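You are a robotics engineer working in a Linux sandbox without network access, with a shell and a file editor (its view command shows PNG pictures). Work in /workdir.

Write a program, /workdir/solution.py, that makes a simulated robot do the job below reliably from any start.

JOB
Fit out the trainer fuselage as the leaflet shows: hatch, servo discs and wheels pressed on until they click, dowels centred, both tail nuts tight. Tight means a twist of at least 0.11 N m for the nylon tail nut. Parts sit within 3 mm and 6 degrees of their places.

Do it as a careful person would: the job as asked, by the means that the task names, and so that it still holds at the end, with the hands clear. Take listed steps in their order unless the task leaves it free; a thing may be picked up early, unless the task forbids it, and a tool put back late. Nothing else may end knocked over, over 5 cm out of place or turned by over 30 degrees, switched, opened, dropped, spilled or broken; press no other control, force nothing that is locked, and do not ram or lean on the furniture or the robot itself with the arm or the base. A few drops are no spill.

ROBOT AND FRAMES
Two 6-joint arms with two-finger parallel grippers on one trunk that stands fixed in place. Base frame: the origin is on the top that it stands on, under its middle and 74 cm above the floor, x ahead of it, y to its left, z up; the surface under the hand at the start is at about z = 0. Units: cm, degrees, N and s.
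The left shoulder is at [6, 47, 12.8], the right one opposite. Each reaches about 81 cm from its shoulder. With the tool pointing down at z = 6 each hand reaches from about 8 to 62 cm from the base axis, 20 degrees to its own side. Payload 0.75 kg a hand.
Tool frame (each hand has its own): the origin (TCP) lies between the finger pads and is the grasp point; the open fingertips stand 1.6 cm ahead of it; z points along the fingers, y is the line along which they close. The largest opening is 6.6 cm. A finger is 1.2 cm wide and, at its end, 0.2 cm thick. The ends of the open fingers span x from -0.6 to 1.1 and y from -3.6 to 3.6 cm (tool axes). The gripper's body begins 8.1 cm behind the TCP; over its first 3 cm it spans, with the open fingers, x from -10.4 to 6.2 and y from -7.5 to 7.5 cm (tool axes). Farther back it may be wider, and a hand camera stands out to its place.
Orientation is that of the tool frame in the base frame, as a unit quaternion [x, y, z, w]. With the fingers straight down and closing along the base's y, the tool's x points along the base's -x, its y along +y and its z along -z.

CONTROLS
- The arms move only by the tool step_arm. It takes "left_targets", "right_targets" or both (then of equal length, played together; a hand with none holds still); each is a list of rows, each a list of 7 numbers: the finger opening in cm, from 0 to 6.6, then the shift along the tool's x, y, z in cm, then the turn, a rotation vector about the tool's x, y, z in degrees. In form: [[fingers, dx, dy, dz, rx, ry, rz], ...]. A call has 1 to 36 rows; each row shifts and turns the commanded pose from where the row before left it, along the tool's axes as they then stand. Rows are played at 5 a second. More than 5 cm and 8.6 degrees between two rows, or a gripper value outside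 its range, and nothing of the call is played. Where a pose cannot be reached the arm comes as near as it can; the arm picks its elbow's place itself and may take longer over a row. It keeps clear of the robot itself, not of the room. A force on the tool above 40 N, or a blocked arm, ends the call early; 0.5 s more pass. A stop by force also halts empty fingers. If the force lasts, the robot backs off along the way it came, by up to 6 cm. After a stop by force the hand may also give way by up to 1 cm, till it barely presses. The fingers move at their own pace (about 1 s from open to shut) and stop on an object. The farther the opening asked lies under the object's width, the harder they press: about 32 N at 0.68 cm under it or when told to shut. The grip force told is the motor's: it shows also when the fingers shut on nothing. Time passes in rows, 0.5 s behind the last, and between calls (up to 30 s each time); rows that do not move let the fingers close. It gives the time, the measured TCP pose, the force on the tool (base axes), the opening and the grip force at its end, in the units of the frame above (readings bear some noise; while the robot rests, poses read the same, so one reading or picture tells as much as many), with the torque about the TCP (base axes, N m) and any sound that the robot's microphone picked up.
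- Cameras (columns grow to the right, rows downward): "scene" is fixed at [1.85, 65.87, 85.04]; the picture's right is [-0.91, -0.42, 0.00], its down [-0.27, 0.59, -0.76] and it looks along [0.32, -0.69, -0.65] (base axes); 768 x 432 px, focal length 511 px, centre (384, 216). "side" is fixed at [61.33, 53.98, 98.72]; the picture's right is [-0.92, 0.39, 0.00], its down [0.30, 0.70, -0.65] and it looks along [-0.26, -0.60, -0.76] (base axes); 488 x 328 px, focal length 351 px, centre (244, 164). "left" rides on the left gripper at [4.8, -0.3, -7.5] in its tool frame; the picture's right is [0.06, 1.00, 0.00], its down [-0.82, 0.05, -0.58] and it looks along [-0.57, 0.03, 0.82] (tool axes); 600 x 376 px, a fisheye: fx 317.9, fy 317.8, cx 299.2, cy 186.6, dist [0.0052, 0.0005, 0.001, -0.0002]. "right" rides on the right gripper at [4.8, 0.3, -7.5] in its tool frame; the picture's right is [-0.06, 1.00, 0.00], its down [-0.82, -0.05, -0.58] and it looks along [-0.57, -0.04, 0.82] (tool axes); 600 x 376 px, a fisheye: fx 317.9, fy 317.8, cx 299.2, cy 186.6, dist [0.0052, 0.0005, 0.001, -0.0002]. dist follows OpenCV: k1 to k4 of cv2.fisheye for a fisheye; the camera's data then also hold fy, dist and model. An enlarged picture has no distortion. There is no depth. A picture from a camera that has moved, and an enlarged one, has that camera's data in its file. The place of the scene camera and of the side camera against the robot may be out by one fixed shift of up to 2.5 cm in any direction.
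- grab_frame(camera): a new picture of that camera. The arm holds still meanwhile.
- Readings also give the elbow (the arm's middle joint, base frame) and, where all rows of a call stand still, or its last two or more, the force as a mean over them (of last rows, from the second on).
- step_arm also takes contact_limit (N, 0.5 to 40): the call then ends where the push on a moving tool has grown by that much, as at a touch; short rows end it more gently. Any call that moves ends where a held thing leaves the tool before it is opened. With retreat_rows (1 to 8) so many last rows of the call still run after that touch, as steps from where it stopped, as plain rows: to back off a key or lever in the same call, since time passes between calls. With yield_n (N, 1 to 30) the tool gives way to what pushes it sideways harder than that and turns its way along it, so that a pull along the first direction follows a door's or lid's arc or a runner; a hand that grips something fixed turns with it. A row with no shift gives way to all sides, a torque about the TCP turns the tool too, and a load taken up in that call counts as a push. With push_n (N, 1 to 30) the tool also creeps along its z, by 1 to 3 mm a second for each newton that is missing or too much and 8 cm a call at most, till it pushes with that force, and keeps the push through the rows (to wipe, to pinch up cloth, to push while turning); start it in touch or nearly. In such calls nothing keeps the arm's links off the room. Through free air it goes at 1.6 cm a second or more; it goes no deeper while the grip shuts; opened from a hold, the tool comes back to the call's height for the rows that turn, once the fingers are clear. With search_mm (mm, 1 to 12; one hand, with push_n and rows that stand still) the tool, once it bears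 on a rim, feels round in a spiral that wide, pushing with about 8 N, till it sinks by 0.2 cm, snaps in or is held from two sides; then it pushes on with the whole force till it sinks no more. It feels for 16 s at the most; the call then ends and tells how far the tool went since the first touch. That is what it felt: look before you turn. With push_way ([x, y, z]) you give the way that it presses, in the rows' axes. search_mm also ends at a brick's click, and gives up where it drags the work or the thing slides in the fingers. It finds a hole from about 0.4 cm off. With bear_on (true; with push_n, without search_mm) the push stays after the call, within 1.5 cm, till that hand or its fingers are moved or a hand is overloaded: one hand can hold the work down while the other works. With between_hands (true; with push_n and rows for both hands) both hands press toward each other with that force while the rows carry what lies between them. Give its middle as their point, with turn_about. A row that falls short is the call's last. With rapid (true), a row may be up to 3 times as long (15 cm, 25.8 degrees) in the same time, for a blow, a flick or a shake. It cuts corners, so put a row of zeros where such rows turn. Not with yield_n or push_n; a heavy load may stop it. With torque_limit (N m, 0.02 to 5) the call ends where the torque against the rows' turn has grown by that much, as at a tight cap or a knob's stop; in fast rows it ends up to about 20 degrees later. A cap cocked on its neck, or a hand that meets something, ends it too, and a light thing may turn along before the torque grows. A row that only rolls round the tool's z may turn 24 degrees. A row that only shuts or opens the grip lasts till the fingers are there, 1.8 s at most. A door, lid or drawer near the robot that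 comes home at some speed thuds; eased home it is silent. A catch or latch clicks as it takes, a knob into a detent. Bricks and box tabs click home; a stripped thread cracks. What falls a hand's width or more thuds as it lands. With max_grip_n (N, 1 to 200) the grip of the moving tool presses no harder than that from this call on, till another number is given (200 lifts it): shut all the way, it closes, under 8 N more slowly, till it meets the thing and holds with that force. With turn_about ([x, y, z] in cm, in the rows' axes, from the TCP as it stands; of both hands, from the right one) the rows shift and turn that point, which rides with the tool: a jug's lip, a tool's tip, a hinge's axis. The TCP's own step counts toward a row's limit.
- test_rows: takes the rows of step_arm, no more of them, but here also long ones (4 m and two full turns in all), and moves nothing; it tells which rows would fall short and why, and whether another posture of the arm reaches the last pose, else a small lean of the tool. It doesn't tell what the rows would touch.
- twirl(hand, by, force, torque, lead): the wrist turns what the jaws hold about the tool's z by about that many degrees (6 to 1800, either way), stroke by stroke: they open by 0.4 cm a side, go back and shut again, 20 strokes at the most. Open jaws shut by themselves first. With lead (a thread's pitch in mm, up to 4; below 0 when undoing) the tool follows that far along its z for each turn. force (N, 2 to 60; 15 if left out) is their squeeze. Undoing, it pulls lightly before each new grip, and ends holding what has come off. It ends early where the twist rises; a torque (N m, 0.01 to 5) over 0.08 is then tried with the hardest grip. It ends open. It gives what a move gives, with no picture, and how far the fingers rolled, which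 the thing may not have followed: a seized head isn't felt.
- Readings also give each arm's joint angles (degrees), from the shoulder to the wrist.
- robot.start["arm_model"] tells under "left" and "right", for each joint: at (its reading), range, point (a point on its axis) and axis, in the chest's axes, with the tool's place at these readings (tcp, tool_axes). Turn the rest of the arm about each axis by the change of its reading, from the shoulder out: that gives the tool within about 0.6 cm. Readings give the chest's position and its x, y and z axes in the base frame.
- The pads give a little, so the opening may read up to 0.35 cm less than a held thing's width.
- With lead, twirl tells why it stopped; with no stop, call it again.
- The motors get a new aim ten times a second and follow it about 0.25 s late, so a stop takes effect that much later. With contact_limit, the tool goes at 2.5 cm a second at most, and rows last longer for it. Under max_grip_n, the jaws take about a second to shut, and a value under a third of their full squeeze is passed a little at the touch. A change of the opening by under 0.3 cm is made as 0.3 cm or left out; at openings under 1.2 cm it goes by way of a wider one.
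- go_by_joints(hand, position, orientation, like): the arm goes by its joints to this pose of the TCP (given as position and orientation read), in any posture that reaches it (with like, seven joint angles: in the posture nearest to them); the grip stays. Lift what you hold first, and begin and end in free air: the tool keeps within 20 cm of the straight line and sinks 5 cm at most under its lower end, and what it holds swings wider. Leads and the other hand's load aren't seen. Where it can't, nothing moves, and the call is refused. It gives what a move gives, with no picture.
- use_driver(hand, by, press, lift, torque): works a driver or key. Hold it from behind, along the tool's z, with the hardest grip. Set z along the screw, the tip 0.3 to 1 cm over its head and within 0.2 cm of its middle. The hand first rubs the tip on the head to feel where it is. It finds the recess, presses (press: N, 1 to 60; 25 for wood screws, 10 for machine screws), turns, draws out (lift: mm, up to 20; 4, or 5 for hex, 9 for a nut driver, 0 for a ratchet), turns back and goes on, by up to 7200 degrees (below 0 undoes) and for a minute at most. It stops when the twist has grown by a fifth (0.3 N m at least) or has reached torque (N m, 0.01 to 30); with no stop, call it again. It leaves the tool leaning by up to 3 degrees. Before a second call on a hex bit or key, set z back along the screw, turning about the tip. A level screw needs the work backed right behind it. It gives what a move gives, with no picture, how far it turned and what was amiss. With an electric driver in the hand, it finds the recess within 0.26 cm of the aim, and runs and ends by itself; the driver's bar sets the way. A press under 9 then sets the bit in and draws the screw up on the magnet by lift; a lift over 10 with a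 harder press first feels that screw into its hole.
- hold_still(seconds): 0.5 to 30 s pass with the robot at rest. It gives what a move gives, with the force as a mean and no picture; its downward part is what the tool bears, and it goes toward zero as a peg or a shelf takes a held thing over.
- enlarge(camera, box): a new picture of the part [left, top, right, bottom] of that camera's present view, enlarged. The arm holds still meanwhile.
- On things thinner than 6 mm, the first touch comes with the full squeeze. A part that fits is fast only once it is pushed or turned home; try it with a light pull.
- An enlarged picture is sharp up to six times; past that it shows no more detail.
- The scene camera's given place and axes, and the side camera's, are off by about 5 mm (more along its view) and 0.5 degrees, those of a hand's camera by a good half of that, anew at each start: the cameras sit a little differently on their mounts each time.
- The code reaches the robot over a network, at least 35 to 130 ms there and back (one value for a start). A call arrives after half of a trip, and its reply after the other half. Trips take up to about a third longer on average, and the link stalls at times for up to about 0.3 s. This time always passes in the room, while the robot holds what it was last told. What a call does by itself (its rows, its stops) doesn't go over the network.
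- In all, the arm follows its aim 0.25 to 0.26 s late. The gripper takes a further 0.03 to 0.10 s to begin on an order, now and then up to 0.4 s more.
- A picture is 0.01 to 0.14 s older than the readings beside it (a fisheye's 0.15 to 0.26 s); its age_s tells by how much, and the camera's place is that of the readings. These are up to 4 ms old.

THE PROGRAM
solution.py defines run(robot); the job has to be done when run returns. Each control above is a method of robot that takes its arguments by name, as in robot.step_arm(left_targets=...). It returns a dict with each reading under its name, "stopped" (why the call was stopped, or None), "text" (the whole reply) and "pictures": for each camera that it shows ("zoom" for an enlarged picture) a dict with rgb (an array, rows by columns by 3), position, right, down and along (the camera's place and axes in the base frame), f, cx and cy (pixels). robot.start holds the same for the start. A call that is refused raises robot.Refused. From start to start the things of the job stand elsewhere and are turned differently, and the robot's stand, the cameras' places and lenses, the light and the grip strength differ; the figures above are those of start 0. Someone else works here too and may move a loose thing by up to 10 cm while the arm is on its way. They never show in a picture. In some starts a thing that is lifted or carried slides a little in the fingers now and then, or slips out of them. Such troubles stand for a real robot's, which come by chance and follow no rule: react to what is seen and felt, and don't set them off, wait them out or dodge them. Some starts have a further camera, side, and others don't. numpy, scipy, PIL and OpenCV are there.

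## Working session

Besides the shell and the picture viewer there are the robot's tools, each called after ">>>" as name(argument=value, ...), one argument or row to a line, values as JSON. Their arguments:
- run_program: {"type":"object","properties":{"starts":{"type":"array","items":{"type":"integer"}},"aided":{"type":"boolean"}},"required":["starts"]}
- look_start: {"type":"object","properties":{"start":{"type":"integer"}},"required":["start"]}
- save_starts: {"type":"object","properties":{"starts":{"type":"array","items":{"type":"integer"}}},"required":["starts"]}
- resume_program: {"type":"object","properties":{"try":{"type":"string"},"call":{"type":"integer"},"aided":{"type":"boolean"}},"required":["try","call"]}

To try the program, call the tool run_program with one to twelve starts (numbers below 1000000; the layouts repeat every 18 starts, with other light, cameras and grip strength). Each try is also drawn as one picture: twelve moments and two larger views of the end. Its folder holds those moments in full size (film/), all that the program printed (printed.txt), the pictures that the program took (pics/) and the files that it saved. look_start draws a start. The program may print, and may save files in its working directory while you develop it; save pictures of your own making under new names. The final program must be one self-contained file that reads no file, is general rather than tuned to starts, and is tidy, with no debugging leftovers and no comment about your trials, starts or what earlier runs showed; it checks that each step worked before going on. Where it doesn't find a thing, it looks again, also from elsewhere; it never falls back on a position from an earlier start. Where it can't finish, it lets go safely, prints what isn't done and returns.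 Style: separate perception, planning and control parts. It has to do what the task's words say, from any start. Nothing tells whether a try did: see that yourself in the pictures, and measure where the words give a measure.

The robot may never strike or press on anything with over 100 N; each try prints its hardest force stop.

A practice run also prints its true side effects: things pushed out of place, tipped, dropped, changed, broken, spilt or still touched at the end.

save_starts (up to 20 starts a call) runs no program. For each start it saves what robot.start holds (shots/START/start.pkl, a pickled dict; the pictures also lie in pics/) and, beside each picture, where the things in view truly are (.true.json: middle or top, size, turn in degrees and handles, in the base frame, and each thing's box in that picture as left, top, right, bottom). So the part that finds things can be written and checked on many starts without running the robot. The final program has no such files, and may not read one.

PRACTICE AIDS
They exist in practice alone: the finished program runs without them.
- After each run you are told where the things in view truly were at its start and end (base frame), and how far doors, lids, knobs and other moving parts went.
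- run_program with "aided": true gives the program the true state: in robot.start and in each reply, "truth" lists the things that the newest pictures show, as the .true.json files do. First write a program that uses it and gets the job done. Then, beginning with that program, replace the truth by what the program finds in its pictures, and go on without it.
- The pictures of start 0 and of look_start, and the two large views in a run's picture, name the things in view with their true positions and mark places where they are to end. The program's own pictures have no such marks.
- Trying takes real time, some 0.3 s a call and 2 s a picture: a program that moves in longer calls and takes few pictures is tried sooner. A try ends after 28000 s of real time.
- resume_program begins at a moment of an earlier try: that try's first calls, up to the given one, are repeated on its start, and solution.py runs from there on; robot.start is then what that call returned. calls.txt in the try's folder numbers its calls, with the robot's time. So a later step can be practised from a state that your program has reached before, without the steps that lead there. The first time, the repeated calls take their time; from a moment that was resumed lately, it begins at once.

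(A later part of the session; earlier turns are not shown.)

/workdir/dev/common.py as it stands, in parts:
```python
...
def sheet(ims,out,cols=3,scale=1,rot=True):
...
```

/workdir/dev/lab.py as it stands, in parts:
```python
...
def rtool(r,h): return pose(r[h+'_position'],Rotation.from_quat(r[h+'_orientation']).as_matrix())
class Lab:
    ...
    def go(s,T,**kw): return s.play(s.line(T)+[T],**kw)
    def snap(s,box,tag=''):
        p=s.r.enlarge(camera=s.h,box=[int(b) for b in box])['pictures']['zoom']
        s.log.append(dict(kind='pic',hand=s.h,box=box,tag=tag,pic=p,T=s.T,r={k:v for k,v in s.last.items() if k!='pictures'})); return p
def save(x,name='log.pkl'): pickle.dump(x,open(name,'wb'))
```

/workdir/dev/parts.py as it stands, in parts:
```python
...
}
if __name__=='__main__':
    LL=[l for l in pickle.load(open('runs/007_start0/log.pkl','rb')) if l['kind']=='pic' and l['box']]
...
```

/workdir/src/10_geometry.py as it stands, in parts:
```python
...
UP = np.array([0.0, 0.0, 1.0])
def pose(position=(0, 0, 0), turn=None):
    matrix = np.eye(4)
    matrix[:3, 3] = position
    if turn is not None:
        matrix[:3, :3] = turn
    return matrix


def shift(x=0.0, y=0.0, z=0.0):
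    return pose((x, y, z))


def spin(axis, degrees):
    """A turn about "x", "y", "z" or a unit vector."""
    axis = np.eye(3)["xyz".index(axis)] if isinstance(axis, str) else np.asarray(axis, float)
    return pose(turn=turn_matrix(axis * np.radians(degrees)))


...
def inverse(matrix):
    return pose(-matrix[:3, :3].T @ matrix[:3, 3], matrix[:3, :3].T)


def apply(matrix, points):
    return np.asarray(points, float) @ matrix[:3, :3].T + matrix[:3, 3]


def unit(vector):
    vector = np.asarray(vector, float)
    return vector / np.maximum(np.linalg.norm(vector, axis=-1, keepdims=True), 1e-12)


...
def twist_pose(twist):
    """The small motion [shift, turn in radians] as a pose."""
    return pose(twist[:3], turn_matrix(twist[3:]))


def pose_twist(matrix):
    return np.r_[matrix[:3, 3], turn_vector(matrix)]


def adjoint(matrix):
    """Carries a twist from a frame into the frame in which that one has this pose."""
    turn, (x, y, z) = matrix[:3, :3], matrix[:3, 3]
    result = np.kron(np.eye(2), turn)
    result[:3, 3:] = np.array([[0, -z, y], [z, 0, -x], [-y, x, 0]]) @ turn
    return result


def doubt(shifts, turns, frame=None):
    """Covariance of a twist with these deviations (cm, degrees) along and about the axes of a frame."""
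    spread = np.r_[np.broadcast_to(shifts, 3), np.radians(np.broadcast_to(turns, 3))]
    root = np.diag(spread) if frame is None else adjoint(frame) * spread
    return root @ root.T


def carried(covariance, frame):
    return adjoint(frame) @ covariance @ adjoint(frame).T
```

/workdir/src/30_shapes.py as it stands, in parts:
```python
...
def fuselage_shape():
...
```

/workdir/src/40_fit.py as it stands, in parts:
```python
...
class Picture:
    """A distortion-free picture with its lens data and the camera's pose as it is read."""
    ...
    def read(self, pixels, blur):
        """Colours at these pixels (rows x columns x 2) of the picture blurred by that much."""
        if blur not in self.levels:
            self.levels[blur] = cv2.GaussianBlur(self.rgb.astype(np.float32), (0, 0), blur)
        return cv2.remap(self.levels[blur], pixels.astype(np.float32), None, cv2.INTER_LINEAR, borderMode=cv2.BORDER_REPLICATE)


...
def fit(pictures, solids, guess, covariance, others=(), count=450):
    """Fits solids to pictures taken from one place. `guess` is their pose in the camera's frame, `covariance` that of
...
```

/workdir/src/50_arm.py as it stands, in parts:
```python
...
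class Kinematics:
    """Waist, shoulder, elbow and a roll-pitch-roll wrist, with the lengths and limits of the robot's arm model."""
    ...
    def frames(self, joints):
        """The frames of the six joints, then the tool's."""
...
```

>>> run_program(
  starts=[0,18],
)

```text
start 0: the program ran to its end; ended at 265 s after 259 calls; force stops 0; side effects: none; picture: runs/010_start0/film.png
truly, at the start (base frame, cm): fuel tank middle [38.7, 19.0, 1.9], turned -83.0 degrees; receiver pack middle [27.3, -24.6, 1.4], turned -107.0 degrees; radio receiver middle [31.6, -19.0, 0.9], turned -101.0 degrees; tray servo middle [21.3, -30.7, 2.1], turned -113.0 degrees; tray servo middle [24.6, -38.7, 2.1], turned -91.0 degrees; tray servo middle [32.5, -47.5, 2.1], turned -87.0 degrees; wing dowel middle [29.9, -6.2, 1.9], turned -95.0 degrees; wing dowel middle [29.6, -9.4, 1.9], turned -95.0 degrees; tailplane middle [25.3, -65.3, 2.1], turned -100.0 degrees; tail fin middle [61.1, 17.4, 5.6], turned -122.0 degrees; tank hatch middle [30.8, 5.4, 1.1], turned -84.0 degrees; servo disc middle [29.3, -33.5, 0.5], turned -83.0 degrees; servo disc middle [34.6, -33.6, 0.5], turned -89.0 degrees; servo disc middle [30.9, -39.3, 0.5], turned -101.0 degrees; nylon tail nut middle [33.5, -54.9, 0.6], turned -64.0 degrees; nylon tail nut middle [19.2, -47.1, 0.6], turned -58.0 degrees
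truly, at the end (base frame, cm): fuel tank middle [38.7, 19.0, 1.9], turned -83.0 degrees; receiver pack middle [27.3, -24.6, 1.4], turned -107.0 degrees; radio receiver middle [31.6, -19.0, 0.9], turned -101.0 degrees; tray servo middle [21.3, -30.7, 2.1], turned -113.0 degrees; tray servo middle [24.6, -38.7, 2.1], turned -91.0 degrees; tray servo middle [32.5, -47.5, 2.1], turned -87.0 degrees; wing dowel middle [29.9, -6.2, 1.9], turned -95.0 degrees; wing dowel middle [29.6, -9.4, 1.9], turned -95.0 degrees; tailplane middle [25.3, -65.3, 2.1], turned -100.0 degrees; tail fin middle [61.1, 17.4, 5.6], turned -122.0 degrees; tank hatch middle [30.8, 5.4, 1.1], turned -84.0 degrees; servo disc middle [29.3, -33.5, 0.5], turned -83.0 degrees; servo disc middle [34.6, -33.6, 0.5], turned -89.0 degrees; servo disc middle [30.9, -39.3, 0.5], turned -101.0 degrees; nylon tail nut middle [33.5, -54.9, 0.6], turned -64.0 degrees; nylon tail nut middle [19.2, -47.1, 0.6], turned -58.0 degrees
0.22]
 [ 0.18 -0.06 -0.03 -0.05  0.07  0.04  0.16  0.15  0.15  0.14  0.24 -0.01 -0.04 -0.04  0.09 -0.1  -0.   -0.08  0.13]]
joint 1
[[ 0.22  0.19  0.21  0.2   0.21  0.19  0.16  0.16  0.13  0.15  0.17  0.17  0.12  0.11  0.11  0.11  0.11  0.07  0.06]
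 [ 0.14  0.1   0.24  0.44  0.46  0.82  0.95  1.09  1.15  1.3   1.27  1.31  1.29  1.28  1.28  1.3   1.34  1.1   1.  ]
 [-0.17 -0.1  -0.19 -0.2  -0.16 -0.16 -0.25 -0.22 -0.13 -0.19 -0.13 -0.18 -0.15 -0.14 -0.14 -0.18 -0.26 -0.22 -0.33]
 [-0.19 -0.15 -0.18 -0.14 -0.18 -0.16 -0.12 -0.12 -0.12 -0.12 -0.16 -0.19 -0.12 -0.12 -0.12 -0.12 -0.12 -0.09 -0.12]
 [-0.15 -0.07  0.14  0.05 -0.11  0.25  0.31  0.15  0.   -0.09 -0.23  0.03 -0.12 -0.12 -0.12 -0.1  -0.06 -0.12  0.35]]
joint 2
[[ 0.08  0.08  0.07  0.07  0.07  0.04  0.1   0.04  0.04  0.07  0.03  0.04  0.05  0.05  0.05  0.08  0.09  0.04  0.08]
 [ 0.99  0.94  0.91  0.87  0.82  0.7   0.72  0.74  0.67  0.71  0.64  0.69  0.71  0.71  0.67  0.7   0.64  0.63  0.72]
 [-0.33 -0.3  -0.28 -0.22  0.19  0.48  0.54  0.83  0.89  1.1   1.16  1.1   1.04  1.    0.9   0.49  0.53  0.26 -0.04]
 [-0.16 -0.16 -0.16 -0.16 -0.12 -0.12 -0.19 -0.11 -0.11 -0.14 -0.1  -0.14 -0.14 -0.14 -0.14 -0.15 -0.19 -0.12 -0.12]
 [ 0.25  0.27  0.28  0.27  0.01 -0.17 -0.09 -0.18 -0.19 -0.17 -0.05 -0.16 -0.11 -0.08  0.06  0.08 -0.01  0.13  0.34]]
joint 3
[[ 0.08  0.05  0.04  0.03  0.05  0.04  0.01  0.01  0.09  0.07  0.07  0.07  0.02  0.01  0.02  0.02  0.03 -0.02 -0.02]
 [ 0.72  0.61  0.63  0.6   0.6   0.59  0.59  0.59  0.59  0.63  0.63  0.63  0.53  0.54  0.59  0.59  0.57  0.57  0.5 ]
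 [-0.08  0.01 -0.03 -0.03 -0.11 -0.13 -0.15 -0.16 -0.2  -0.28 -0.3  -0.31 -0.18 -0.22 -0.29 -0.3  -0.3  -0.29 -0.21]
 [-0.16 -0.13  0.27  0.27  0.31  0.74  0.78  0.78  1.03  1.07  1.07  1.07  0.92  0.92  0.56  0.56  0.19  0.3  -0.14]
 [ 0.27  0.04  0.16  0.18  0.37 -0.11  0.01  0.03  0.09  0.23  0.25  0.27  0.17  0.19  0.23  0.24  0.27  0.23 -0.  ]]
joint 4
[[-0.02 -0.03 -0.03 -0.01 -0.   -0.   -0.    0.02  0.01 -0.01 -0.03 -0.02 -0.02 -0.03 -0.03  0.03  0.04  0.04  0.04]
 [ 0.55  0.59  0.49  0.46  0.51  0.51  0.51  0.52  0.43  0.43  0.51  0.5   0.48  0.46  0.44  0.42  0.45  0.45  0.45]
 [-0.27 -0.27 -0.2  -0.13 -0.11 -0.11 -0.13 -0.16 -0.06 -0.11 -0.27 -0.25 -0.22 -0.18 -0.17 -0.11 -0.15 -0.15 -0.17]
 [-0.14 -0.14 -0.13 -0.17 -0.12 -0.12 -0.12 -0.14 -0.14 -0.1  -0.11 -0.11 -0.11 -0.08 -0.08 -0.17 -0.17 -0.17 -0.17]
 [ 0.01 -0.03  0.37  0.22  0.62  0.62  0.64  1.27  1.26  1.42  1.14  1.13  1.12  0.84  0.86  0.24  0.25  0.25  0.27]]

start 18: the program ran to its end; ended at 279 s after 259 calls; force stops 0; side effects: none; picture: runs/010_start18/film.png
truly, at the start (base frame, cm): fuel tank middle [38.7, 19.0, 1.9], turned -83.0 degrees; receiver pack middle [27.3, -24.6, 1.4], turned -107.0 degrees; radio receiver middle [31.6, -19.0, 0.9], turned -101.0 degrees; tray servo middle [21.3, -30.7, 2.1], turned -113.0 degrees; tray servo middle [24.6, -38.7, 2.1], turned -91.0 degrees; tray servo middle [32.5, -47.5, 2.1], turned -87.0 degrees; wing dowel middle [29.9, -6.2, 1.9], turned -95.0 degrees; wing dowel middle [29.7, -9.4, 1.9], turned -95.0 degrees; tailplane middle [25.3, -65.3, 2.1], turned -100.0 degrees; tail fin middle [61.1, 17.4, 5.6], turned -122.0 degrees; tank hatch middle [30.8, 5.5, 1.1], turned -84.0 degrees; servo disc middle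 [29.3, -33.5, 0.5], turned -83.0 degrees; servo disc middle [34.6, -33.6, 0.5], turned -89.0 degrees; servo disc middle [30.9, -39.3, 0.5], turned -101.0 degrees; nylon tail nut middle [33.6, -54.9, 0.6], turned -63.0 degrees; nylon tail nut middle [19.2, -47.1, 0.6], turned -58.0 degrees
truly, at the end (base frame, cm): fuel tank middle [38.7, 19.0, 1.9], turned -83.0 degrees; receiver pack middle [27.3, -24.6, 1.4], turned -107.0 degrees; radio receiver middle [31.6, -19.0, 0.9], turned -101.0 degrees; tray servo middle [21.3, -30.7, 2.1], turned -113.0 degrees; tray servo middle [24.6, -38.7, 2.1], turned -91.0 degrees; tray servo middle [32.5, -47.5, 2.1], turned -87.0 degrees; wing dowel middle [29.9, -6.2, 1.9], turned -95.0 degrees; wing dowel middle [29.7, -9.4, 1.9], turned -95.0 degrees; tailplane middle [25.3, -65.3, 2.1], turned -100.0 degrees; tail fin middle [61.1, 17.4, 5.6], turned -122.0 degrees; tank hatch middle [30.8, 5.5, 1.1], turned -84.0 degrees; servo disc middle [29.3, -33.5, 0.5], turned -83.0 degrees; servo disc middle [34.6, -33.6, 0.5], turned -89.0 degrees; servo disc middle [30.9, -39.3, 0.5], turned -101.0 degrees; nylon tail nut middle [33.6, -54.9, 0.6], turned -63.0 degrees; nylon tail nut middle [19.2, -47.1, 0.6], turned -58.0 degrees
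0.12]
 [ 0.05  0.05  0.27  0.11  0.15  0.03  0.1   0.25  0.36  0.32  0.35  0.36  0.35  0.36  0.35  0.37  0.37  0.3   0.4 ]]
joint 1
[[ 0.02  0.04  0.1   0.09  0.09  0.07  0.07  0.05  0.09  0.07  0.07  0.12  0.12  0.07  0.06  0.03  0.06  0.    0.05]
 [ 0.06  0.08  0.24  0.47  0.56  0.73  0.71  1.    1.07  1.28  1.28  1.27  1.31  1.27  1.3   1.3   1.18  1.09  0.96]
 [-0.16 -0.18 -0.23 -0.14 -0.27 -0.23 -0.1  -0.22 -0.3  -0.2  -0.18 -0.16 -0.22 -0.18 -0.24 -0.26 -0.11 -0.16 -0.2 ]
 [ 0.29  0.26  0.29 -0.06  0.01  0.2   0.26  0.2   0.2   0.14  0.14  0.03  0.03  0.11  0.1   0.14  0.07  0.14  0.03]
 [ 0.24  0.13  0.13  0.18  0.07  0.04 -0.21  0.12  0.13 -0.03 -0.05 -0.02 -0.    0.21 -0.12  0.01  0.13  0.12  0.33]]
joint 2
[[ 0.04  0.03  0.05  0.    0.01  0.09  0.06  0.02 -0.02 -0.01 -0.    0.06  0.03 -0.01 -0.01  0.01  0.09  0.   -0.  ]
 [ 0.87  0.92  0.84  0.81  0.88  0.8   0.74  0.79  0.71  0.73  0.72  0.61  0.64  0.59  0.63  0.63  0.62  0.56  0.64]
 [-0.11 -0.2  -0.05  0.05  0.01  0.1   0.53  0.64  0.75  0.78  0.92  1.03  0.94  0.95  0.82  0.72  0.49  0.51  0.14]
 [-0.05 -0.01  0.14 -0.05  0.03  0.11  0.21  0.22  0.33  0.12  0.41 -0.03  0.05  0.01  0.07  0.04 -0.04  0.2  -0.01]
 [ 0.11  0.26  0.26  0.01  0.2   0.4  -0.01  0.19  0.13  0.15  0.17 -0.04  0.23  0.16  0.11  0.1   0.13 -0.16  0.19]]
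joint 3
[[ 0.02  0.04  0.04 -0.03  0.02  0.01  0.02  0.04  0.02  0.02 -0.01 -0.01 -0.03 -0.04 -0.05  0.02  0.01 -0.06 -0.02]
 [ 0.65  0.57  0.57  0.58  0.58  0.6   0.6   0.57  0.51  0.55  0.49  0.53  0.46  0.52  0.48  0.48  0.41  0.44  0.34]
 [-0.18 -0.06 -0.08 -0.12 -0.14 -0.16 -0.18 -0.16 -0.07 -0.14 -0.09 -0.15 -0.05 -0.15 -0.12 -0.13 -0.04 -0.1   0.03]
 [-0.05  0.3   0.37  0.67  0.92  0.88  1.07  1.03  1.22  1.22  1.29  0.96  0.99  1.07  0.84  0.6   0.37  0.26  0.01]
 [ 0.4  -0.   -0.13  0.03  0.08 -0.02  0.17  0.07  0.22  0.25  0.11  0.24 -0.04  0.22 -0.06  0.29 -0.02  0.05 -0.01]]
joint 4
[[-0.03 -0.04 -0.04 -0.03  0.01 -0.02 -0.03  0.01 -0.04  0.04 -0.01  0.    0.   -0.04  0.   -0.06 -0.07 -0.06  0.01]
 [ 0.41  0.36  0.42  0.4   0.4   0.37  0.39  0.41  0.42  0.39  0.29  0.42  0.42  0.32  0.33  0.33  0.35  0.28  0.33]
 [-0.12 -0.02 -0.11 -0.08 -0.13 -0.06 -0.11 -0.17 -0.21 -0.15  0.   -0.18 -0.18 -0.1  -0.04 -0.08 -0.13 -0.01 -0.11]
 [ 0.23  0.16  0.06  0.13  0.07  0.13  0.11  0.05  0.16  0.04  0.11  0.07  0.06 -0.01  0.16 -0.01  0.06  0.26  0.16]
 [-0.01  0.1   0.52  0.37  0.93  0.74  1.39  1.58  1.56  1.21  1.37  0.96  0.96  0.76  0.51  0.73  0.61  0.13  0.21]]
```

```bash
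cd /workdir && cat > dev/err2.py <<'E'
exec(open('/workdir/dev/common.py').read()); exec(open('/workdir/dev/lab.py').read())
s=pickle.load(open('shots/0/start.pkl','rb'))
K={h:Kinematics(s,h) for h in('left','right')}
F=fuselage_shape(); W0=shift(43.5,2.9)@spin('z',90)
for run in ('010_start0','010_start18'):
    D=[]
    for l in pickle.load(open(f'runs/{run}/log.pkl','rb')):
        p=Picture(l['pic']); h=l['hand']; T=rtool(l['r'],h); g=inverse(p.camera)@W0
        r=fit([p],F,g,doubt(.7,2,inverse(p.camera)@T)+doubt(.5,.5,g)); 
        D.append(dict(h=h,T=T,C=p.camera,pose=r.pose,cov=r.covariance,q=r.quality,n=r.count,cmd=l['T'],r=l['r']))
    print(np.array([d['q'] for d in D]))
    pickle.dump(D,open(f'dev/{run}.pkl','wb'))
E
time python dev/err2.py
```

```text
[0.82 0.79 0.81 0.68 0.79 0.74 0.79 0.7  0.86 0.8  0.8  0.7  0.88 0.85 0.86 0.81 0.71 0.87 0.79 0.85 0.79 0.63 0.76 0.8  0.78 0.82 0.65 0.82 0.68 0.76 0.8  0.87 0.75 0.74 0.84 0.87 0.78 0.78 0.77 0.72 0.81 0.81 0.75
 0.72 0.8  0.73 0.73 0.76 0.77 0.76 0.71 0.71 0.75 0.78 0.79 0.7  0.66 0.8  0.78 0.78 0.78 0.62 0.75 0.66 0.74 0.76 0.77 0.73 0.72 0.75 0.74 0.74 0.67 0.79 0.67 0.63 0.74 0.6  0.77 0.66]
[0.73 0.77 0.78 0.69 0.8  0.74 0.76 0.66 0.84 0.81 0.78 0.69 0.84 0.82 0.82 0.78 0.64 0.84 0.76 0.8  0.77 0.62 0.74 0.76 0.67 0.78 0.62 0.74 0.69 0.72 0.77 0.84 0.72 0.74 0.81 0.84 0.76 0.75 0.77 0.71 0.83 0.84 0.8
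 0.75 0.84 0.75 0.74 0.8  0.8  0.8  0.76 0.73 0.81 0.81 0.82 0.71 0.68 0.8  0.81 0.81 0.8  0.58 0.79 0.69 0.81 0.79 0.79 0.76 0.75 0.75 0.77 0.76 0.67 0.84 0.64 0.64 0.71 0.62 0.79 0.68]
real	0m12.186s
user	0m23.085s
sys	0m0.475s
```

```bash
cd /workdir && cat > dev/err3.py <<'E'
exec(open('/workdir/dev/common.py').read()); exec(open('/workdir/dev/lab.py').read())
s=pickle.load(open('shots/0/start.pkl','rb'))
K={h:Kinematics(s,h) for h in('left','right')}
def feats(d,use):
    k=K[d['h']]; q=k.solve(d['T']); fr=k.frames(q); ax=[f[:3,'xyz'.index(a)] for f,a in zip(fr,'zyyzyz')]
    tw=[np.r_[np.cross(f[:3,3],a),a]*np.pi/180 for f,a in zip(fr,ax)]
    masses=[(1,0.8,[0,0,20.6]),(2,0.32,[0,0,10.6]),(2,0.41,[0,0,25]),(4,.115,[0,0,4.7]),(5,.25,[0,0,10.9]),(5,.42,[-3.4,0,9.4]),(5,.17,[0,0,15.4])]
    tau=[sum(m*9.81*np.cross(apply(fr[l],p)-fr[j][:3,3],-UP)@ax[j] for l,m,p in masses if l>=j)/100 for j in range(6)]
    F={}
    for j in range(6):
        F[f'o{j}']=(tw[j],3)
        if j and 'flex' in use: F[f'f{j}']=(tw[j]*tau[j],3)
        if j and 'sign' in use: F[f's{j}']=(tw[j]*np.tanh(tau[j]/0.05),1)
        if 'gain' in use: F[f'g{j}']=(tw[j]*q[j]/57,1)
        if 'sin' in use: F[f'sin{j}']=(tw[j]*np.sin(np.radians(q[j])),1); F[f'cos{j}']=(tw[j]*np.cos(np.radians(q[j])),1)
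        if 'lag' in use: F[f'l{j}']=(tw[j]*np.tanh((k.solve(d['cmd'])-q)[j]/.1),1)
    A=adjoint(d['T'])
    for j in range(6): F[f'm{j}']=(A[:,j]*(1 if j<3 else np.pi/180),.3 if j<3 else .4)
    if 'base' in use:
        A=adjoint(pose(k.shoulder))
        for j in range(5): F[f'b{j}']=(A[:,j]*(1 if j<3 else np.pi/180),.3)
    if 'len' in use:
        for j,(a,b) in enumerate(((1,2),(2,3))): F[f'L{j}']=(np.r_[unit(fr[b][:3,3]-fr[a][:3,3]),0,0,0],.2)
    return F,q,tau
def solve(D,use,show=True):
    names=list(feats(D[0],use)[0]); n=len(names); x=np.zeros(2*n+3); sg=np.r_[[feats(D[0],use)[0][m][1] for m in names]*2,3,3,3]
    FF=[np.array([v[0] for v in feats(d,use)[0].values()]).T for d in D]
    for it in range(5):
        W=shift(43.5+x[-3],2.9+x[-2])@spin('z',90+x[-1]); H=np.diag(1/sg**2); g=-x/sg**2; R=[]
        for d,B in zip(D,FF):
            o=0 if d['h']=='right' else n; T=d['T']; Ai=adjoint(inverse(T))
            Tt=T@twist_pose(Ai@B@x[o:o+n]); Ttrue=W@inverse(d['pose'])@inverse(d['C'])@T
            r=pose_twist(inverse(Tt)@Ttrue); J=np.zeros((6,len(x))); J[:,o:o+n]=Ai@B; J[:,-3:]=-(Ai@adjoint(pose(W[:3,3])))[:,[0,1,5]]*[1,1,np.pi/180]
            I=np.linalg.inv(carried(d['cov'],inverse(T)@d['C'])*4+doubt(.05,.1)); w=1/(1+r@I@r/20) if it>1 else 1
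            H+=w*J.T@I@J; g+=w*J.T@I@r; R.append(r*[1,1,1,57.3,57.3,57.3])
        x+=np.linalg.solve(H,g)
    R=np.array(R); sd=np.sqrt(np.diag(np.linalg.inv(H)))
    print(use,'rms',np.sqrt((R**2).mean(0)).round(3),'med',np.median(abs(R),0).round(3),'fus',x[-3:])
    if show:
        for o in(0,n): print('   ',' '.join(f'{m}={v:.2f}'+(f'±{e:.1f}' if e>.15 else '') for m,v,e in zip(names,x[o:],sd[o:])))
    return R
if __name__=='__main__':
  for run in ('010_start0','010_start18'):
    D=pickle.load(open(f'dev/{run}.pkl','rb'))
    for use in ([],['flex'],['flex','sign'],['flex','base'],['flex','len'],['flex','gain'],['flex','lag'],['flex','sin'],['flex','sign','base','len','gain','lag']): solve(D,use,len(use) in(1,2,6))
E
python dev/err3.py
```

```text
[] rms [0.06 0.06 0.07 0.16 0.12 0.1 ] med [0.04 0.04 0.04 0.11 0.08 0.06] fus [ 1.03 -0.62 -0.01]
['flex'] rms [0.05 0.06 0.07 0.15 0.12 0.1 ] med [0.04 0.04 0.04 0.11 0.06 0.05] fus [ 1.02 -0.65 -0.03]
    o0=0.97 o1=0.03 f1=0.02 o2=-0.80±0.3 f2=0.13 o3=-3.09 f3=0.11 o4=-1.02 f4=-0.08 o5=2.13±0.4 f5=-0.34±0.7 m0=-0.14 m1=-0.39 m2=0.15 m3=0.06 m4=0.27 m5=0.04±0.4
    o0=-0.18 o1=-0.04 f1=-0.01 o2=-0.45±0.4 f2=0.07 o3=0.05 f3=0.12 o4=-2.12 f4=-0.07 o5=0.55±0.4 f5=0.40±0.7 m0=-0.02 m1=-0.00 m2=0.40 m3=0.02 m4=0.18 m5=0.01±0.4
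['flex', 'sign'] rms [0.05 0.06 0.07 0.15 0.12 0.1 ] med [0.03 0.04 0.04 0.11 0.07 0.06] fus [ 1.02 -0.65 -0.03]
    o0=0.97 o1=-0.01 f1=0.02 s1=0.06 o2=-0.76±1.0 f2=0.14 s2=-0.08±0.9 o3=-3.09 f3=0.15 s3=-0.02 o4=-1.02 f4=-0.08±0.2 s4=0.00 o5=2.13±0.4 f5=0.41±2.5 s5=-0.05±0.2 m0=-0.14 m1=-0.39 m2=0.15 m3=0.06 m4=0.27 m5=0.04±0.4
    o0=-0.18 o1=-0.03±1.0 f1=-0.01 s1=-0.00±0.9 o2=-0.40±1.0 f2=0.07 s2=-0.04±0.9 o3=0.05 f3=0.09 s3=0.01 o4=-1.94±1.0 f4=-0.06 s4=-0.19±0.9 o5=0.55±0.4 f5=-0.09±2.2 s5=0.04±0.2 m0=-0.02 m1=-0.00 m2=0.40 m3=0.02 m4=0.18 m5=0.01±0.4
['flex', 'base'] rms [0.04 0.06 0.05 0.15 0.1  0.1 ] med [0.02 0.03 0.03 0.08 0.05 0.05] fus [ 1.1  -0.58 -0.11]
    o0=0.83±0.3 o1=0.08 f1=0.00 o2=-0.46±0.3 f2=0.06 o3=-3.04 f3=0.16 o4=-1.07 f4=0.01 o5=2.14±0.4 f5=0.05±0.7 m0=-0.13 m1=-0.42 m2=0.19 m3=-0.07 m4=0.25 m5=0.04±0.4 b0=-0.01±0.3 b1=0.14±0.2 b2=0.08 b3=-0.20 b4=-0.07
    o0=-0.07±0.3 o1=-0.32±0.2 f1=0.00 o2=-0.12±0.4 f2=0.02 o3=0.12 f3=0.11 o4=-2.09 f4=-0.01 o5=0.79±0.4 f5=-0.18±0.7 m0=0.05 m1=0.02 m2=0.34 m3=-0.01 m4=0.09 m5=0.01±0.4 b0=-0.00±0.3 b1=-0.14±0.2 b2=0.01 b3=-0.00±0.2 b4=0.25
['flex', 'len'] rms [0.05 0.06 0.06 0.15 0.12 0.1 ] med [0.04 0.03 0.03 0.09 0.06 0.05] fus [ 1.1  -0.75 -0.11]
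    o0=0.85 o1=0.01 f1=0.02 o2=-0.86±0.4 f2=0.14 o3=-3.09 f3=0.11 o4=-1.01 f4=-0.08 o5=2.09±0.4 f5=-0.27±0.7 m0=-0.14 m1=-0.40 m2=0.12 m3=0.04 m4=0.28 m5=0.04±0.4 L0=-0.03 L1=-0.00
    o0=-0.19 o1=-0.11±0.2 f1=-0.01 o2=-0.11±0.5 f2=0.01 o3=0.06 f3=0.12 o4=-2.12 f4=-0.02 o5=0.61±0.4 f5=0.15±0.7 m0=0.00 m1=0.01 m2=0.46 m3=0.05 m4=0.13 m5=0.01±0.4 L0=0.08 L1=0.10
['flex', 'gain'] rms [0.05 0.06 0.06 0.15 0.12 0.1 ] med [0.03 0.03 0.04 0.1  0.07 0.06] fus [ 1.04 -0.67 -0.04]
    o0=0.94 g0=0.00 o1=-0.07±0.4 f1=0.04 g1=-0.13±0.5 o2=-0.86±0.6 f2=0.15 g2=-0.03 o3=-3.09 f3=-0.36±0.3 g3=-0.46±0.3 o4=-1.03±0.2 f4=-0.08±0.2 g4=0.02 o5=2.11±0.4 f5=0.01±0.9 g5=-0.02 m0=-0.12 m1=-0.39 m2=0.16 m3=0.05 m4=0.28 m5=0.04±0.4
    o0=-0.41 g0=-0.22 o1=-0.57±0.4 f1=0.10 g1=-0.68±0.4 o2=0.34±0.6 f2=-0.14 g2=0.04 o3=0.06 f3=0.32±0.3 g3=0.09±0.2 o4=-2.21±0.2 f4=0.10±0.2 g4=-0.01 o5=0.55±0.4 f5=1.01±0.9 g5=-0.09 m0=-0.01 m1=-0.00 m2=0.35 m3=0.03 m4=0.16 m5=0.01±0.4
['flex', 'lag'] rms [0.05 0.06 0.07 0.15 0.12 0.1 ] med [0.03 0.03 0.04 0.11 0.06 0.06] fus [ 1.04 -0.66 -0.03]
    o0=0.97 l0=0.01 o1=0.05 f1=0.02 l1=-0.02 o2=-0.78±0.4 f2=0.12 l2=-0.01 o3=-3.09 f3=0.12 l3=-0.01 o4=-1.02 f4=-0.12 l4=-0.02 o5=2.14±0.4 f5=-0.51±0.8 l5=0.02 m0=-0.15 m1=-0.39 m2=0.15 m3=0.06 m4=0.27 m5=0.04±0.4
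    o0=-0.18 l0=0.03 o1=-0.03 f1=-0.01 l1=0.00 o2=-0.49±0.4 f2=0.08 l2=0.00 o3=0.04±0.9 f3=0.09 l3=-0.00±0.9 o4=-2.13 f4=-0.06 l4=-0.00 o5=0.58±0.4 f5=0.41±0.7 l5=-0.02 m0=-0.02 m1=0.00 m2=0.41 m3=0.03 m4=0.19 m5=0.01±0.4
['flex', 'sin'] rms [0.05 0.06 0.06 0.15 0.12 0.1 ] med [0.03 0.03 0.04 0.09 0.07 0.06] fus [ 1.05 -0.68 -0.05]
    o0=0.68 sin0=0.12 cos0=0.25 o1=-0.41±0.5 f1=0.06 sin1=-0.26±0.7 cos1=0.23±0.3 o2=-1.02±0.7 f2=0.23±0.2 sin2=-0.27±0.2 cos2=0.05 o3=-2.81±0.2 f3=-0.43±0.3 sin3=-0.59±0.3 cos3=-0.32±0.2 o4=-0.92±0.3 f4=-0.16±0.2 sin4=-0.07±0.3 cos4=-0.04 o5=2.02±0.4 f5=0.46±0.9 sin5=-0.03 cos5=0.15 m0=-0.12 m1=-0.38 m2=0.17 m3=0.04 m4=0.31 m5=0.04±0.4
    o0=-0.11±0.4 sin0=-0.05±0.4 cos0=-0.19±0.2 o1=-0.84±0.6 f1=0.06 sin1=-0.32±0.7 cos1=0.50±0.4 o2=0.36±0.9 f2=-0.10±0.2 sin2=-0.19±0.2 cos2=-0.14 o3=0.18±0.2 f3=0.33±0.3 sin3=0.08±0.3 cos3=-0.13±0.2 o4=-2.59±0.3 f4=0.15±0.2 sin4=0.38±0.3 cos4=0.18±0.2 o5=0.63±0.4 f5=1.28±0.9 sin5=-0.12 cos5=-0.07±0.2 m0=-0.01 m1=-0.00 m2=0.37 m3=0.04 m4=0.16 m5=0.01±0.4
['flex', 'sign', 'base', 'len', 'gain', 'lag'] rms [0.04 0.06 0.05 0.15 0.1  0.1 ] med [0.02 0.03 0.03 0.08 0.05 0.05] fus [ 1.05 -0.65 -0.17]
    o0=0.71±0.3 g0=0.11 l0=0.00 o1=-0.12±0.5 f1=0.06 s1=0.08 g1=-0.13±0.5 l1=-0.01 o2=-0.70±1.1 f2=0.02 s2=-0.08±1.0 g2=0.25±0.2 l2=-0.01 o3=-3.04 f3=-0.19±0.4 s3=0.01 g3=-0.36±0.3 l3=0.02 o4=-1.38±0.3 f4=0.18±0.2 s4=-0.00 g4=0.21 l4=-0.01 o5=2.13±0.4 f5=-0.24±2.5 s5=-0.02±0.2 g5=0.05 l5=0.01 m0=-0.13 m1=-0.41 m2=0.17 m3=-0.06 m4=0.24 m5=0.04±0.4 b0=-0.00±0.3 b1=0.17±0.2 b2=0.19 b3=-0.16 b4=-0.12 L0=-0.12 L1=-0.13
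    o0=-0.23±0.3 g0=-0.09±0.2 l0=0.02 o1=-0.70±1.0 f1=0.09 s1=-0.08±0.9 g1=-0.60±0.4 l1=0.00 o2=0.49±1.1 f2=-0.10 s2=0.05±1.0 g2=-0.08±0.2 l2=-0.00 o3=0.10±0.9 f3=0.15±0.4 s3=0.01 g3=0.06±0.3 l3=-0.01±0.9 o4=-1.82±1.0 f4=-0.04±0.2 s4=-0.21±0.9 g4=-0.08 l4=-0.01 o5=0.78±0.4 f5=-0.21±2.2 s5=0.01±0.2 g5=-0.01 l5=-0.01 m0=0.05 m1=0.02 m2=0.31 m3=-0.00 m4=0.10 m5=0.01±0.4 b0=-0.01±0.3 b1=-0.16±0.2 b2=-0.02 b3=0.01±0.2 b4=0.25 L0=0.03 L1=-0.01
[] rms [0.06 0.06 0.07 0.16 0.14 0.12] med [0.04 0.04 0.04 0.11 0.07 0.06] fus [ 1.02 -0.62 -0.  ]
['flex'] rms [0.06 0.07 0.06 0.15 0.13 0.13] med [0.03 0.04 0.04 0.1  0.07 0.06] fus [ 1.03 -0.67 -0.04]
    o0=0.92 o1=0.06 f1=0.02 o2=-0.77±0.3 f2=0.13 o3=-3.02 f3=0.12 o4=-1.01 f4=-0.07 o5=1.71±0.4 f5=-0.31±0.7 m0=0.21 m1=0.27 m2=-0.17 m3=0.21 m4=-0.05 m5=0.03±0.4
    o0=-0.24 o1=-0.03 f1=-0.01 o2=-0.44±0.4 f2=0.07 o3=0.03 f3=0.13 o4=-2.13 f4=0.04 o5=0.40±0.4 f5=0.76±0.7 m0=-0.64 m1=-0.12 m2=0.44 m3=0.04 m4=0.08 m5=0.01±0.4
['flex', 'sign'] rms [0.06 0.07 0.06 0.15 0.13 0.13] med [0.03 0.04 0.04 0.1  0.06 0.06] fus [ 1.03 -0.67 -0.04]
    o0=0.92 o1=0.01 f1=0.02 s1=0.07 o2=-0.75±1.0 f2=0.14 s2=-0.08±0.9 o3=-3.02 f3=0.18 s3=-0.03 o4=-1.01 f4=-0.11±0.2 s4=0.02 o5=1.71±0.4 f5=-1.35±2.5 s5=0.07±0.2 m0=0.22 m1=0.27 m2=-0.17 m3=0.20 m4=-0.04 m5=0.03±0.4
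    o0=-0.24 o1=-0.03±1.0 f1=-0.01 s1=-0.00±0.9 o2=-0.38±1.0 f2=0.07 s2=-0.04±0.9 o3=0.03 f3=0.11 s3=0.01 o4=-1.92±1.0 f4=0.05 s4=-0.21±0.9 o5=0.40±0.4 f5=0.74±2.2 s5=0.00±0.2 m0=-0.64 m1=-0.12 m2=0.44 m3=0.04 m4=0.08 m5=0.01±0.4
['flex', 'base'] rms [0.04 0.07 0.04 0.14 0.11 0.12] med [0.02 0.03 0.03 0.09 0.05 0.06] fus [ 1.14 -0.61 -0.13]
    o0=0.76±0.3 o1=0.05 f1=0.00 o2=-0.38±0.3 f2=0.05 o3=-2.97 f3=0.16 o4=-1.10 f4=0.05 o5=1.72±0.4 f5=-0.00±0.7 m0=0.23 m1=0.24 m2=-0.10 m3=0.09 m4=-0.11 m5=0.03±0.4 b0=-0.01±0.3 b1=0.13±0.2 b2=0.16 b3=-0.24 b4=0.04
    o0=-0.13±0.3 o1=-0.20±0.2 f1=-0.00 o2=-0.09±0.4 f2=0.02 o3=0.10 f3=0.18 o4=-2.15 f4=0.16 o5=0.66±0.4 f5=-0.29±0.7 m0=-0.57 m1=-0.11 m2=0.43 m3=-0.01 m4=-0.06 m5=0.01±0.4 b0=-0.01±0.3 b1=-0.13±0.2 b2=0.14 b3=-0.03±0.2 b4=0.28
['flex', 'len'] rms [0.06 0.06 0.06 0.15 0.13 0.13] med [0.03 0.03 0.03 0.09 0.06 0.06] fus [ 1.13 -0.77 -0.13]
    o0=0.78 o1=-0.04 f1=0.03 o2=-0.65±0.4 f2=0.11 o3=-3.02 f3=0.11 o4=-1.01 f4=-0.03 o5=1.67±0.4 f5=-0.23±0.7 m0=0.21 m1=0.26 m2=-0.19 m3=0.19 m4=-0.04 m5=0.03±0.4 L0=-0.03 L1=0.03
    o0=-0.24 o1=-0.02±0.2 f1=-0.01 o2=-0.16±0.5 f2=0.02 o3=0.03 f3=0.14 o4=-2.11 f4=0.09±0.2 o5=0.47±0.4 f5=0.42±0.7 m0=-0.61 m1=-0.11 m2=0.51 m3=0.08 m4=0.01 m5=0.01±0.4 L0=0.12 L1=0.08
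['flex', 'gain'] rms [0.06 0.06 0.06 0.15 0.13 0.12] med [0.03 0.04 0.03 0.09 0.07 0.06] fus [ 1.05 -0.72 -0.07]
    o0=0.84 g0=0.05 o1=-0.02±0.4 f1=0.03 g1=-0.04±0.4 o2=-1.03±0.6 f2=0.20 g2=-0.04 o3=-3.02 f3=-0.23±0.3 g3=-0.39±0.3 o4=-1.02±0.2 f4=-0.04±0.2 g4=0.05 o5=1.69±0.4 f5=0.13±0.9 g5=-0.03 m0=0.22 m1=0.27 m2=-0.14 m3=0.20 m4=-0.05 m5=0.03±0.4
    o0=-0.42 g0=-0.15 o1=-0.05±0.4 f1=0.01 g1=-0.07±0.4 o2=-0.67±0.6 f2=0.04 g2=0.11 o3=0.06 f3=0.09±0.3 g3=-0.18±0.2 o4=-2.23±0.2 f4=0.28±0.2 g4=0.08 o5=0.40±0.4 f5=2.16±0.9 g5=-0.19 m0=-0.62 m1=-0.12 m2=0.45 m3=0.07 m4=0.05 m5=0.01±0.4
['flex', 'lag'] rms [0.06 0.07 0.06 0.15 0.13 0.12] med [0.03 0.04 0.04 0.1  0.06 0.06] fus [ 1.05 -0.68 -0.06]
    o0=0.90 l0=0.01 o1=0.03 f1=0.02 l1=-0.01 o2=-0.76±0.4 f2=0.13 l2=0.01 o3=-3.02 f3=0.11 l3=-0.00 o4=-1.01 f4=-0.10 l4=0.02 o5=1.73±0.4 f5=-0.65±0.7 l5=0.04 m0=0.21 m1=0.27 m2=-0.17 m3=0.22 m4=-0.04 m5=0.03±0.4
    o0=-0.25 l0=0.02 o1=-0.01 f1=-0.01 l1=0.00 o2=-0.64±0.4 f2=0.11 l2=0.00 o3=-0.20±0.6 f3=0.16 l3=-0.24±0.6 o4=-2.09 f4=-0.01±0.2 l4=-0.03 o5=0.44±0.4 f5=0.82±0.7 l5=-0.06 m0=-0.65 m1=-0.12 m2=0.46 m3=0.07 m4=0.07 m5=0.01±0.4
['flex', 'sin'] rms [0.05 0.06 0.06 0.15 0.13 0.12] med [0.03 0.03 0.03 0.09 0.07 0.06] fus [ 1.05 -0.72 -0.08]
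    o0=0.64 sin0=0.16 cos0=0.19 o1=-0.57±0.5 f1=0.07 sin1=-0.27±0.7 cos1=0.32±0.3 o2=-1.01±0.7 f2=0.23±0.2 sin2=-0.24±0.2 cos2=0.03 o3=-2.76±0.2 f3=-0.29±0.3 sin3=-0.49±0.3 cos3=-0.29±0.2 o4=-0.86±0.3 f4=-0.09±0.2 sin4=-0.08±0.3 cos4=-0.08 o5=1.59±0.4 f5=0.36±0.9 sin5=-0.03 cos5=0.16 m0=0.23 m1=0.27 m2=-0.14 m3=0.19 m4=-0.03 m5=0.03±0.4
    o0=-0.15±0.4 sin0=0.03±0.4 cos0=-0.17±0.2 o1=-0.29±0.6 f1=0.03 sin1=-0.11±0.7 cos1=0.16±0.4 o2=-0.16±0.9 f2=-0.01±0.2 sin2=-0.15±0.2 cos2=-0.20 o3=0.34±0.2 f3=0.22±0.3 sin3=-0.10±0.3 cos3=-0.33±0.2 o4=-2.54±0.4 f4=0.33±0.2 sin4=0.44±0.3 cos4=0.12±0.2 o5=0.37±0.4 f5=2.23±0.9 sin5=-0.21 cos5=0.05±0.2 m0=-0.63 m1=-0.12 m2=0.45 m3=0.06 m4=0.04 m5=0.01±0.4
['flex', 'sign', 'base', 'len', 'gain', 'lag'] rms [0.04 0.07 0.04 0.14 0.11 0.11] med [0.02 0.03 0.02 0.07 0.06 0.05] fus [ 1.11 -0.72 -0.21]
    o0=0.58±0.3 g0=0.15 l0=0.00 o1=-0.22±0.5 f1=0.04 s1=0.06 g1=-0.01±0.5 l1=0.00 o2=-0.67±1.1 f2=0.05 s2=-0.07±1.0 g2=0.20±0.2 l2=0.01 o3=-2.97 f3=-0.04±0.4 s3=-0.01 g3=-0.19±0.3 l3=0.00 o4=-1.32±0.3 f4=0.18±0.2 s4=-0.00 g4=0.19 l4=0.02 o5=1.70±0.4 f5=-1.93±2.5 s5=0.09±0.2 g5=0.03 l5=0.03 m0=0.23 m1=0.24 m2=-0.14 m3=0.11 m4=-0.11 m5=0.03±0.4 b0=-0.00±0.3 b1=0.16±0.2 b2=0.22 b3=-0.24 b4=0.06 L0=-0.13 L1=-0.08
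    o0=-0.26±0.3 g0=-0.05±0.2 l0=0.02 o1=-0.10±1.0 f1=-0.01 s1=-0.01±0.9 g1=-0.06±0.4 l1=0.01 o2=-0.45±1.1 f2=0.10 s2=-0.05±1.0 g2=-0.06±0.2 l2=-0.00 o3=0.07±0.6 f3=0.02±0.4 s3=0.02 g3=-0.11±0.3 l3=-0.04±0.6 o4=-1.85±1.0 f4=0.05±0.2 s4=-0.21±0.9 g4=-0.01 l4=-0.04 o5=0.67±0.4 f5=1.07±2.2 s5=-0.05±0.2 g5=-0.05 l5=-0.03 m0=-0.56 m1=-0.10 m2=0.44 m3=0.02 m4=-0.05 m5=0.01±0.4 b0=-0.01±0.3 b1=-0.15±0.2 b2=0.03 b3=0.03±0.2 b4=0.30 L0=0.08 L1=-0.02
```

```bash
cd /workdir && cat > body.py <<'E'
def run(robot):
    log=[]
    a=Lab(robot,'right',log); b=Lab(robot,'left',log)
    Ta=shift(38,-12,21)@spin('z',47)@spin('y',180)
    a.go(Ta)
    b.go(shift(30,30,28)@spin('z',-35)@spin('y',160))
    Tb=shift(27,12,31)@spin('z',-63)@spin('y',122)
    print(b.K.solve(Tb)); b.go(Tb)
    for g in (6.6,2.0):
      a.g=g
      for s in ((-160,-115,-70,-25,20,65,110,155) if g>3 else (155,110,65,20,-25,-70,-115,-160)):
        a.go(Ta@spin('z',s)); b.snap([160,30,440,310],'grip'); log[-1]['other']={k:v for k,v in a.last.items() if k!='pictures'}
        b.snap([255,40,345,130],'tips'); log[-1]['other']=log[-2]['other']
    save(log)
E
cat src/10* src/20* src/30* src/40* src/50* dev/lab.py body.py > solution.py
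```

```text
(no output)
```

>>> run_program(
  starts=[0],
)

```text
start 0: the program ran to its end; ended at 46 s after 51 calls; force stops 0; side effects: none; picture: runs/011_start0/film.png
truly, at the start (base frame, cm): fuel tank middle [38.7, 19.0, 1.9], turned -83.0 degrees; receiver pack middle [27.3, -24.6, 1.4], turned -107.0 degrees; radio receiver middle [31.6, -19.0, 0.9], turned -101.0 degrees; tray servo middle [21.3, -30.7, 2.1], turned -113.0 degrees; tray servo middle [24.6, -38.7, 2.1], turned -91.0 degrees; tray servo middle [32.5, -47.5, 2.1], turned -87.0 degrees; wing dowel middle [29.9, -6.2, 1.9], turned -95.0 degrees; wing dowel middle [29.6, -9.4, 1.9], turned -95.0 degrees; tailplane middle [25.3, -65.3, 2.1], turned -100.0 degrees; tail fin middle [61.1, 17.4, 5.6], turned -122.0 degrees; tank hatch middle [30.8, 5.4, 1.1], turned -84.0 degrees; servo disc middle [29.3, -33.5, 0.5], turned -83.0 degrees; servo disc middle [34.6, -33.6, 0.5], turned -89.0 degrees; servo disc middle [30.9, -39.3, 0.5], turned -101.0 degrees; nylon tail nut middle [33.5, -54.9, 0.6], turned -64.0 degrees; nylon tail nut middle [19.2, -47.1, 0.6], turned -58.0 degrees
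truly, at the end (base frame, cm): fuel tank middle [38.7, 19.0, 1.9], turned -83.0 degrees; receiver pack middle [27.3, -24.6, 1.4], turned -107.0 degrees; radio receiver middle [31.6, -19.0, 0.9], turned -101.0 degrees; tray servo middle [21.3, -30.7, 2.1], turned -113.0 degrees; tray servo middle [24.6, -38.7, 2.1], turned -91.0 degrees; tray servo middle [32.5, -47.5, 2.1], turned -87.0 degrees; wing dowel middle [29.9, -6.2, 1.9], turned -95.0 degrees; wing dowel middle [29.6, -9.4, 1.9], turned -95.0 degrees; tailplane middle [25.3, -65.3, 2.1], turned -100.0 degrees; tail fin middle [61.1, 17.4, 5.6], turned -122.0 degrees; tank hatch middle [30.8, 5.4, 1.1], turned -84.0 degrees; servo disc middle [29.3, -33.5, 0.5], turned -83.0 degrees; servo disc middle [34.6, -33.6, 0.5], turned -89.0 degrees; servo disc middle [30.9, -39.3, 0.5], turned -101.0 degrees; nylon tail nut middle [33.5, -54.9, 0.6], turned -64.0 degrees; nylon tail nut middle [19.2, -47.1, 0.6], turned -58.0 degrees
[-56.23 -22.58 114.91 -11.41  30.35  13.47]
```

```bash
cd /workdir && cat > /tmp/t.py <<'E'
exec(open('/workdir/dev/common.py').read())
L=pickle.load(open('runs/011_start0/log.pkl','rb'))
g=lambda i:(255*(i/255.)**.55).astype(np.uint8)
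sheet([g(l['pic']['rgb']) for l in L if l['tag']=='grip'][:8],'v/a.png',4,.8)
sheet([g(l['pic']['rgb']) for l in L if l['tag']=='tips'][8:],'v/b.png',4,.8)
E
python /tmp/t.py
```

```text
(no output)
```

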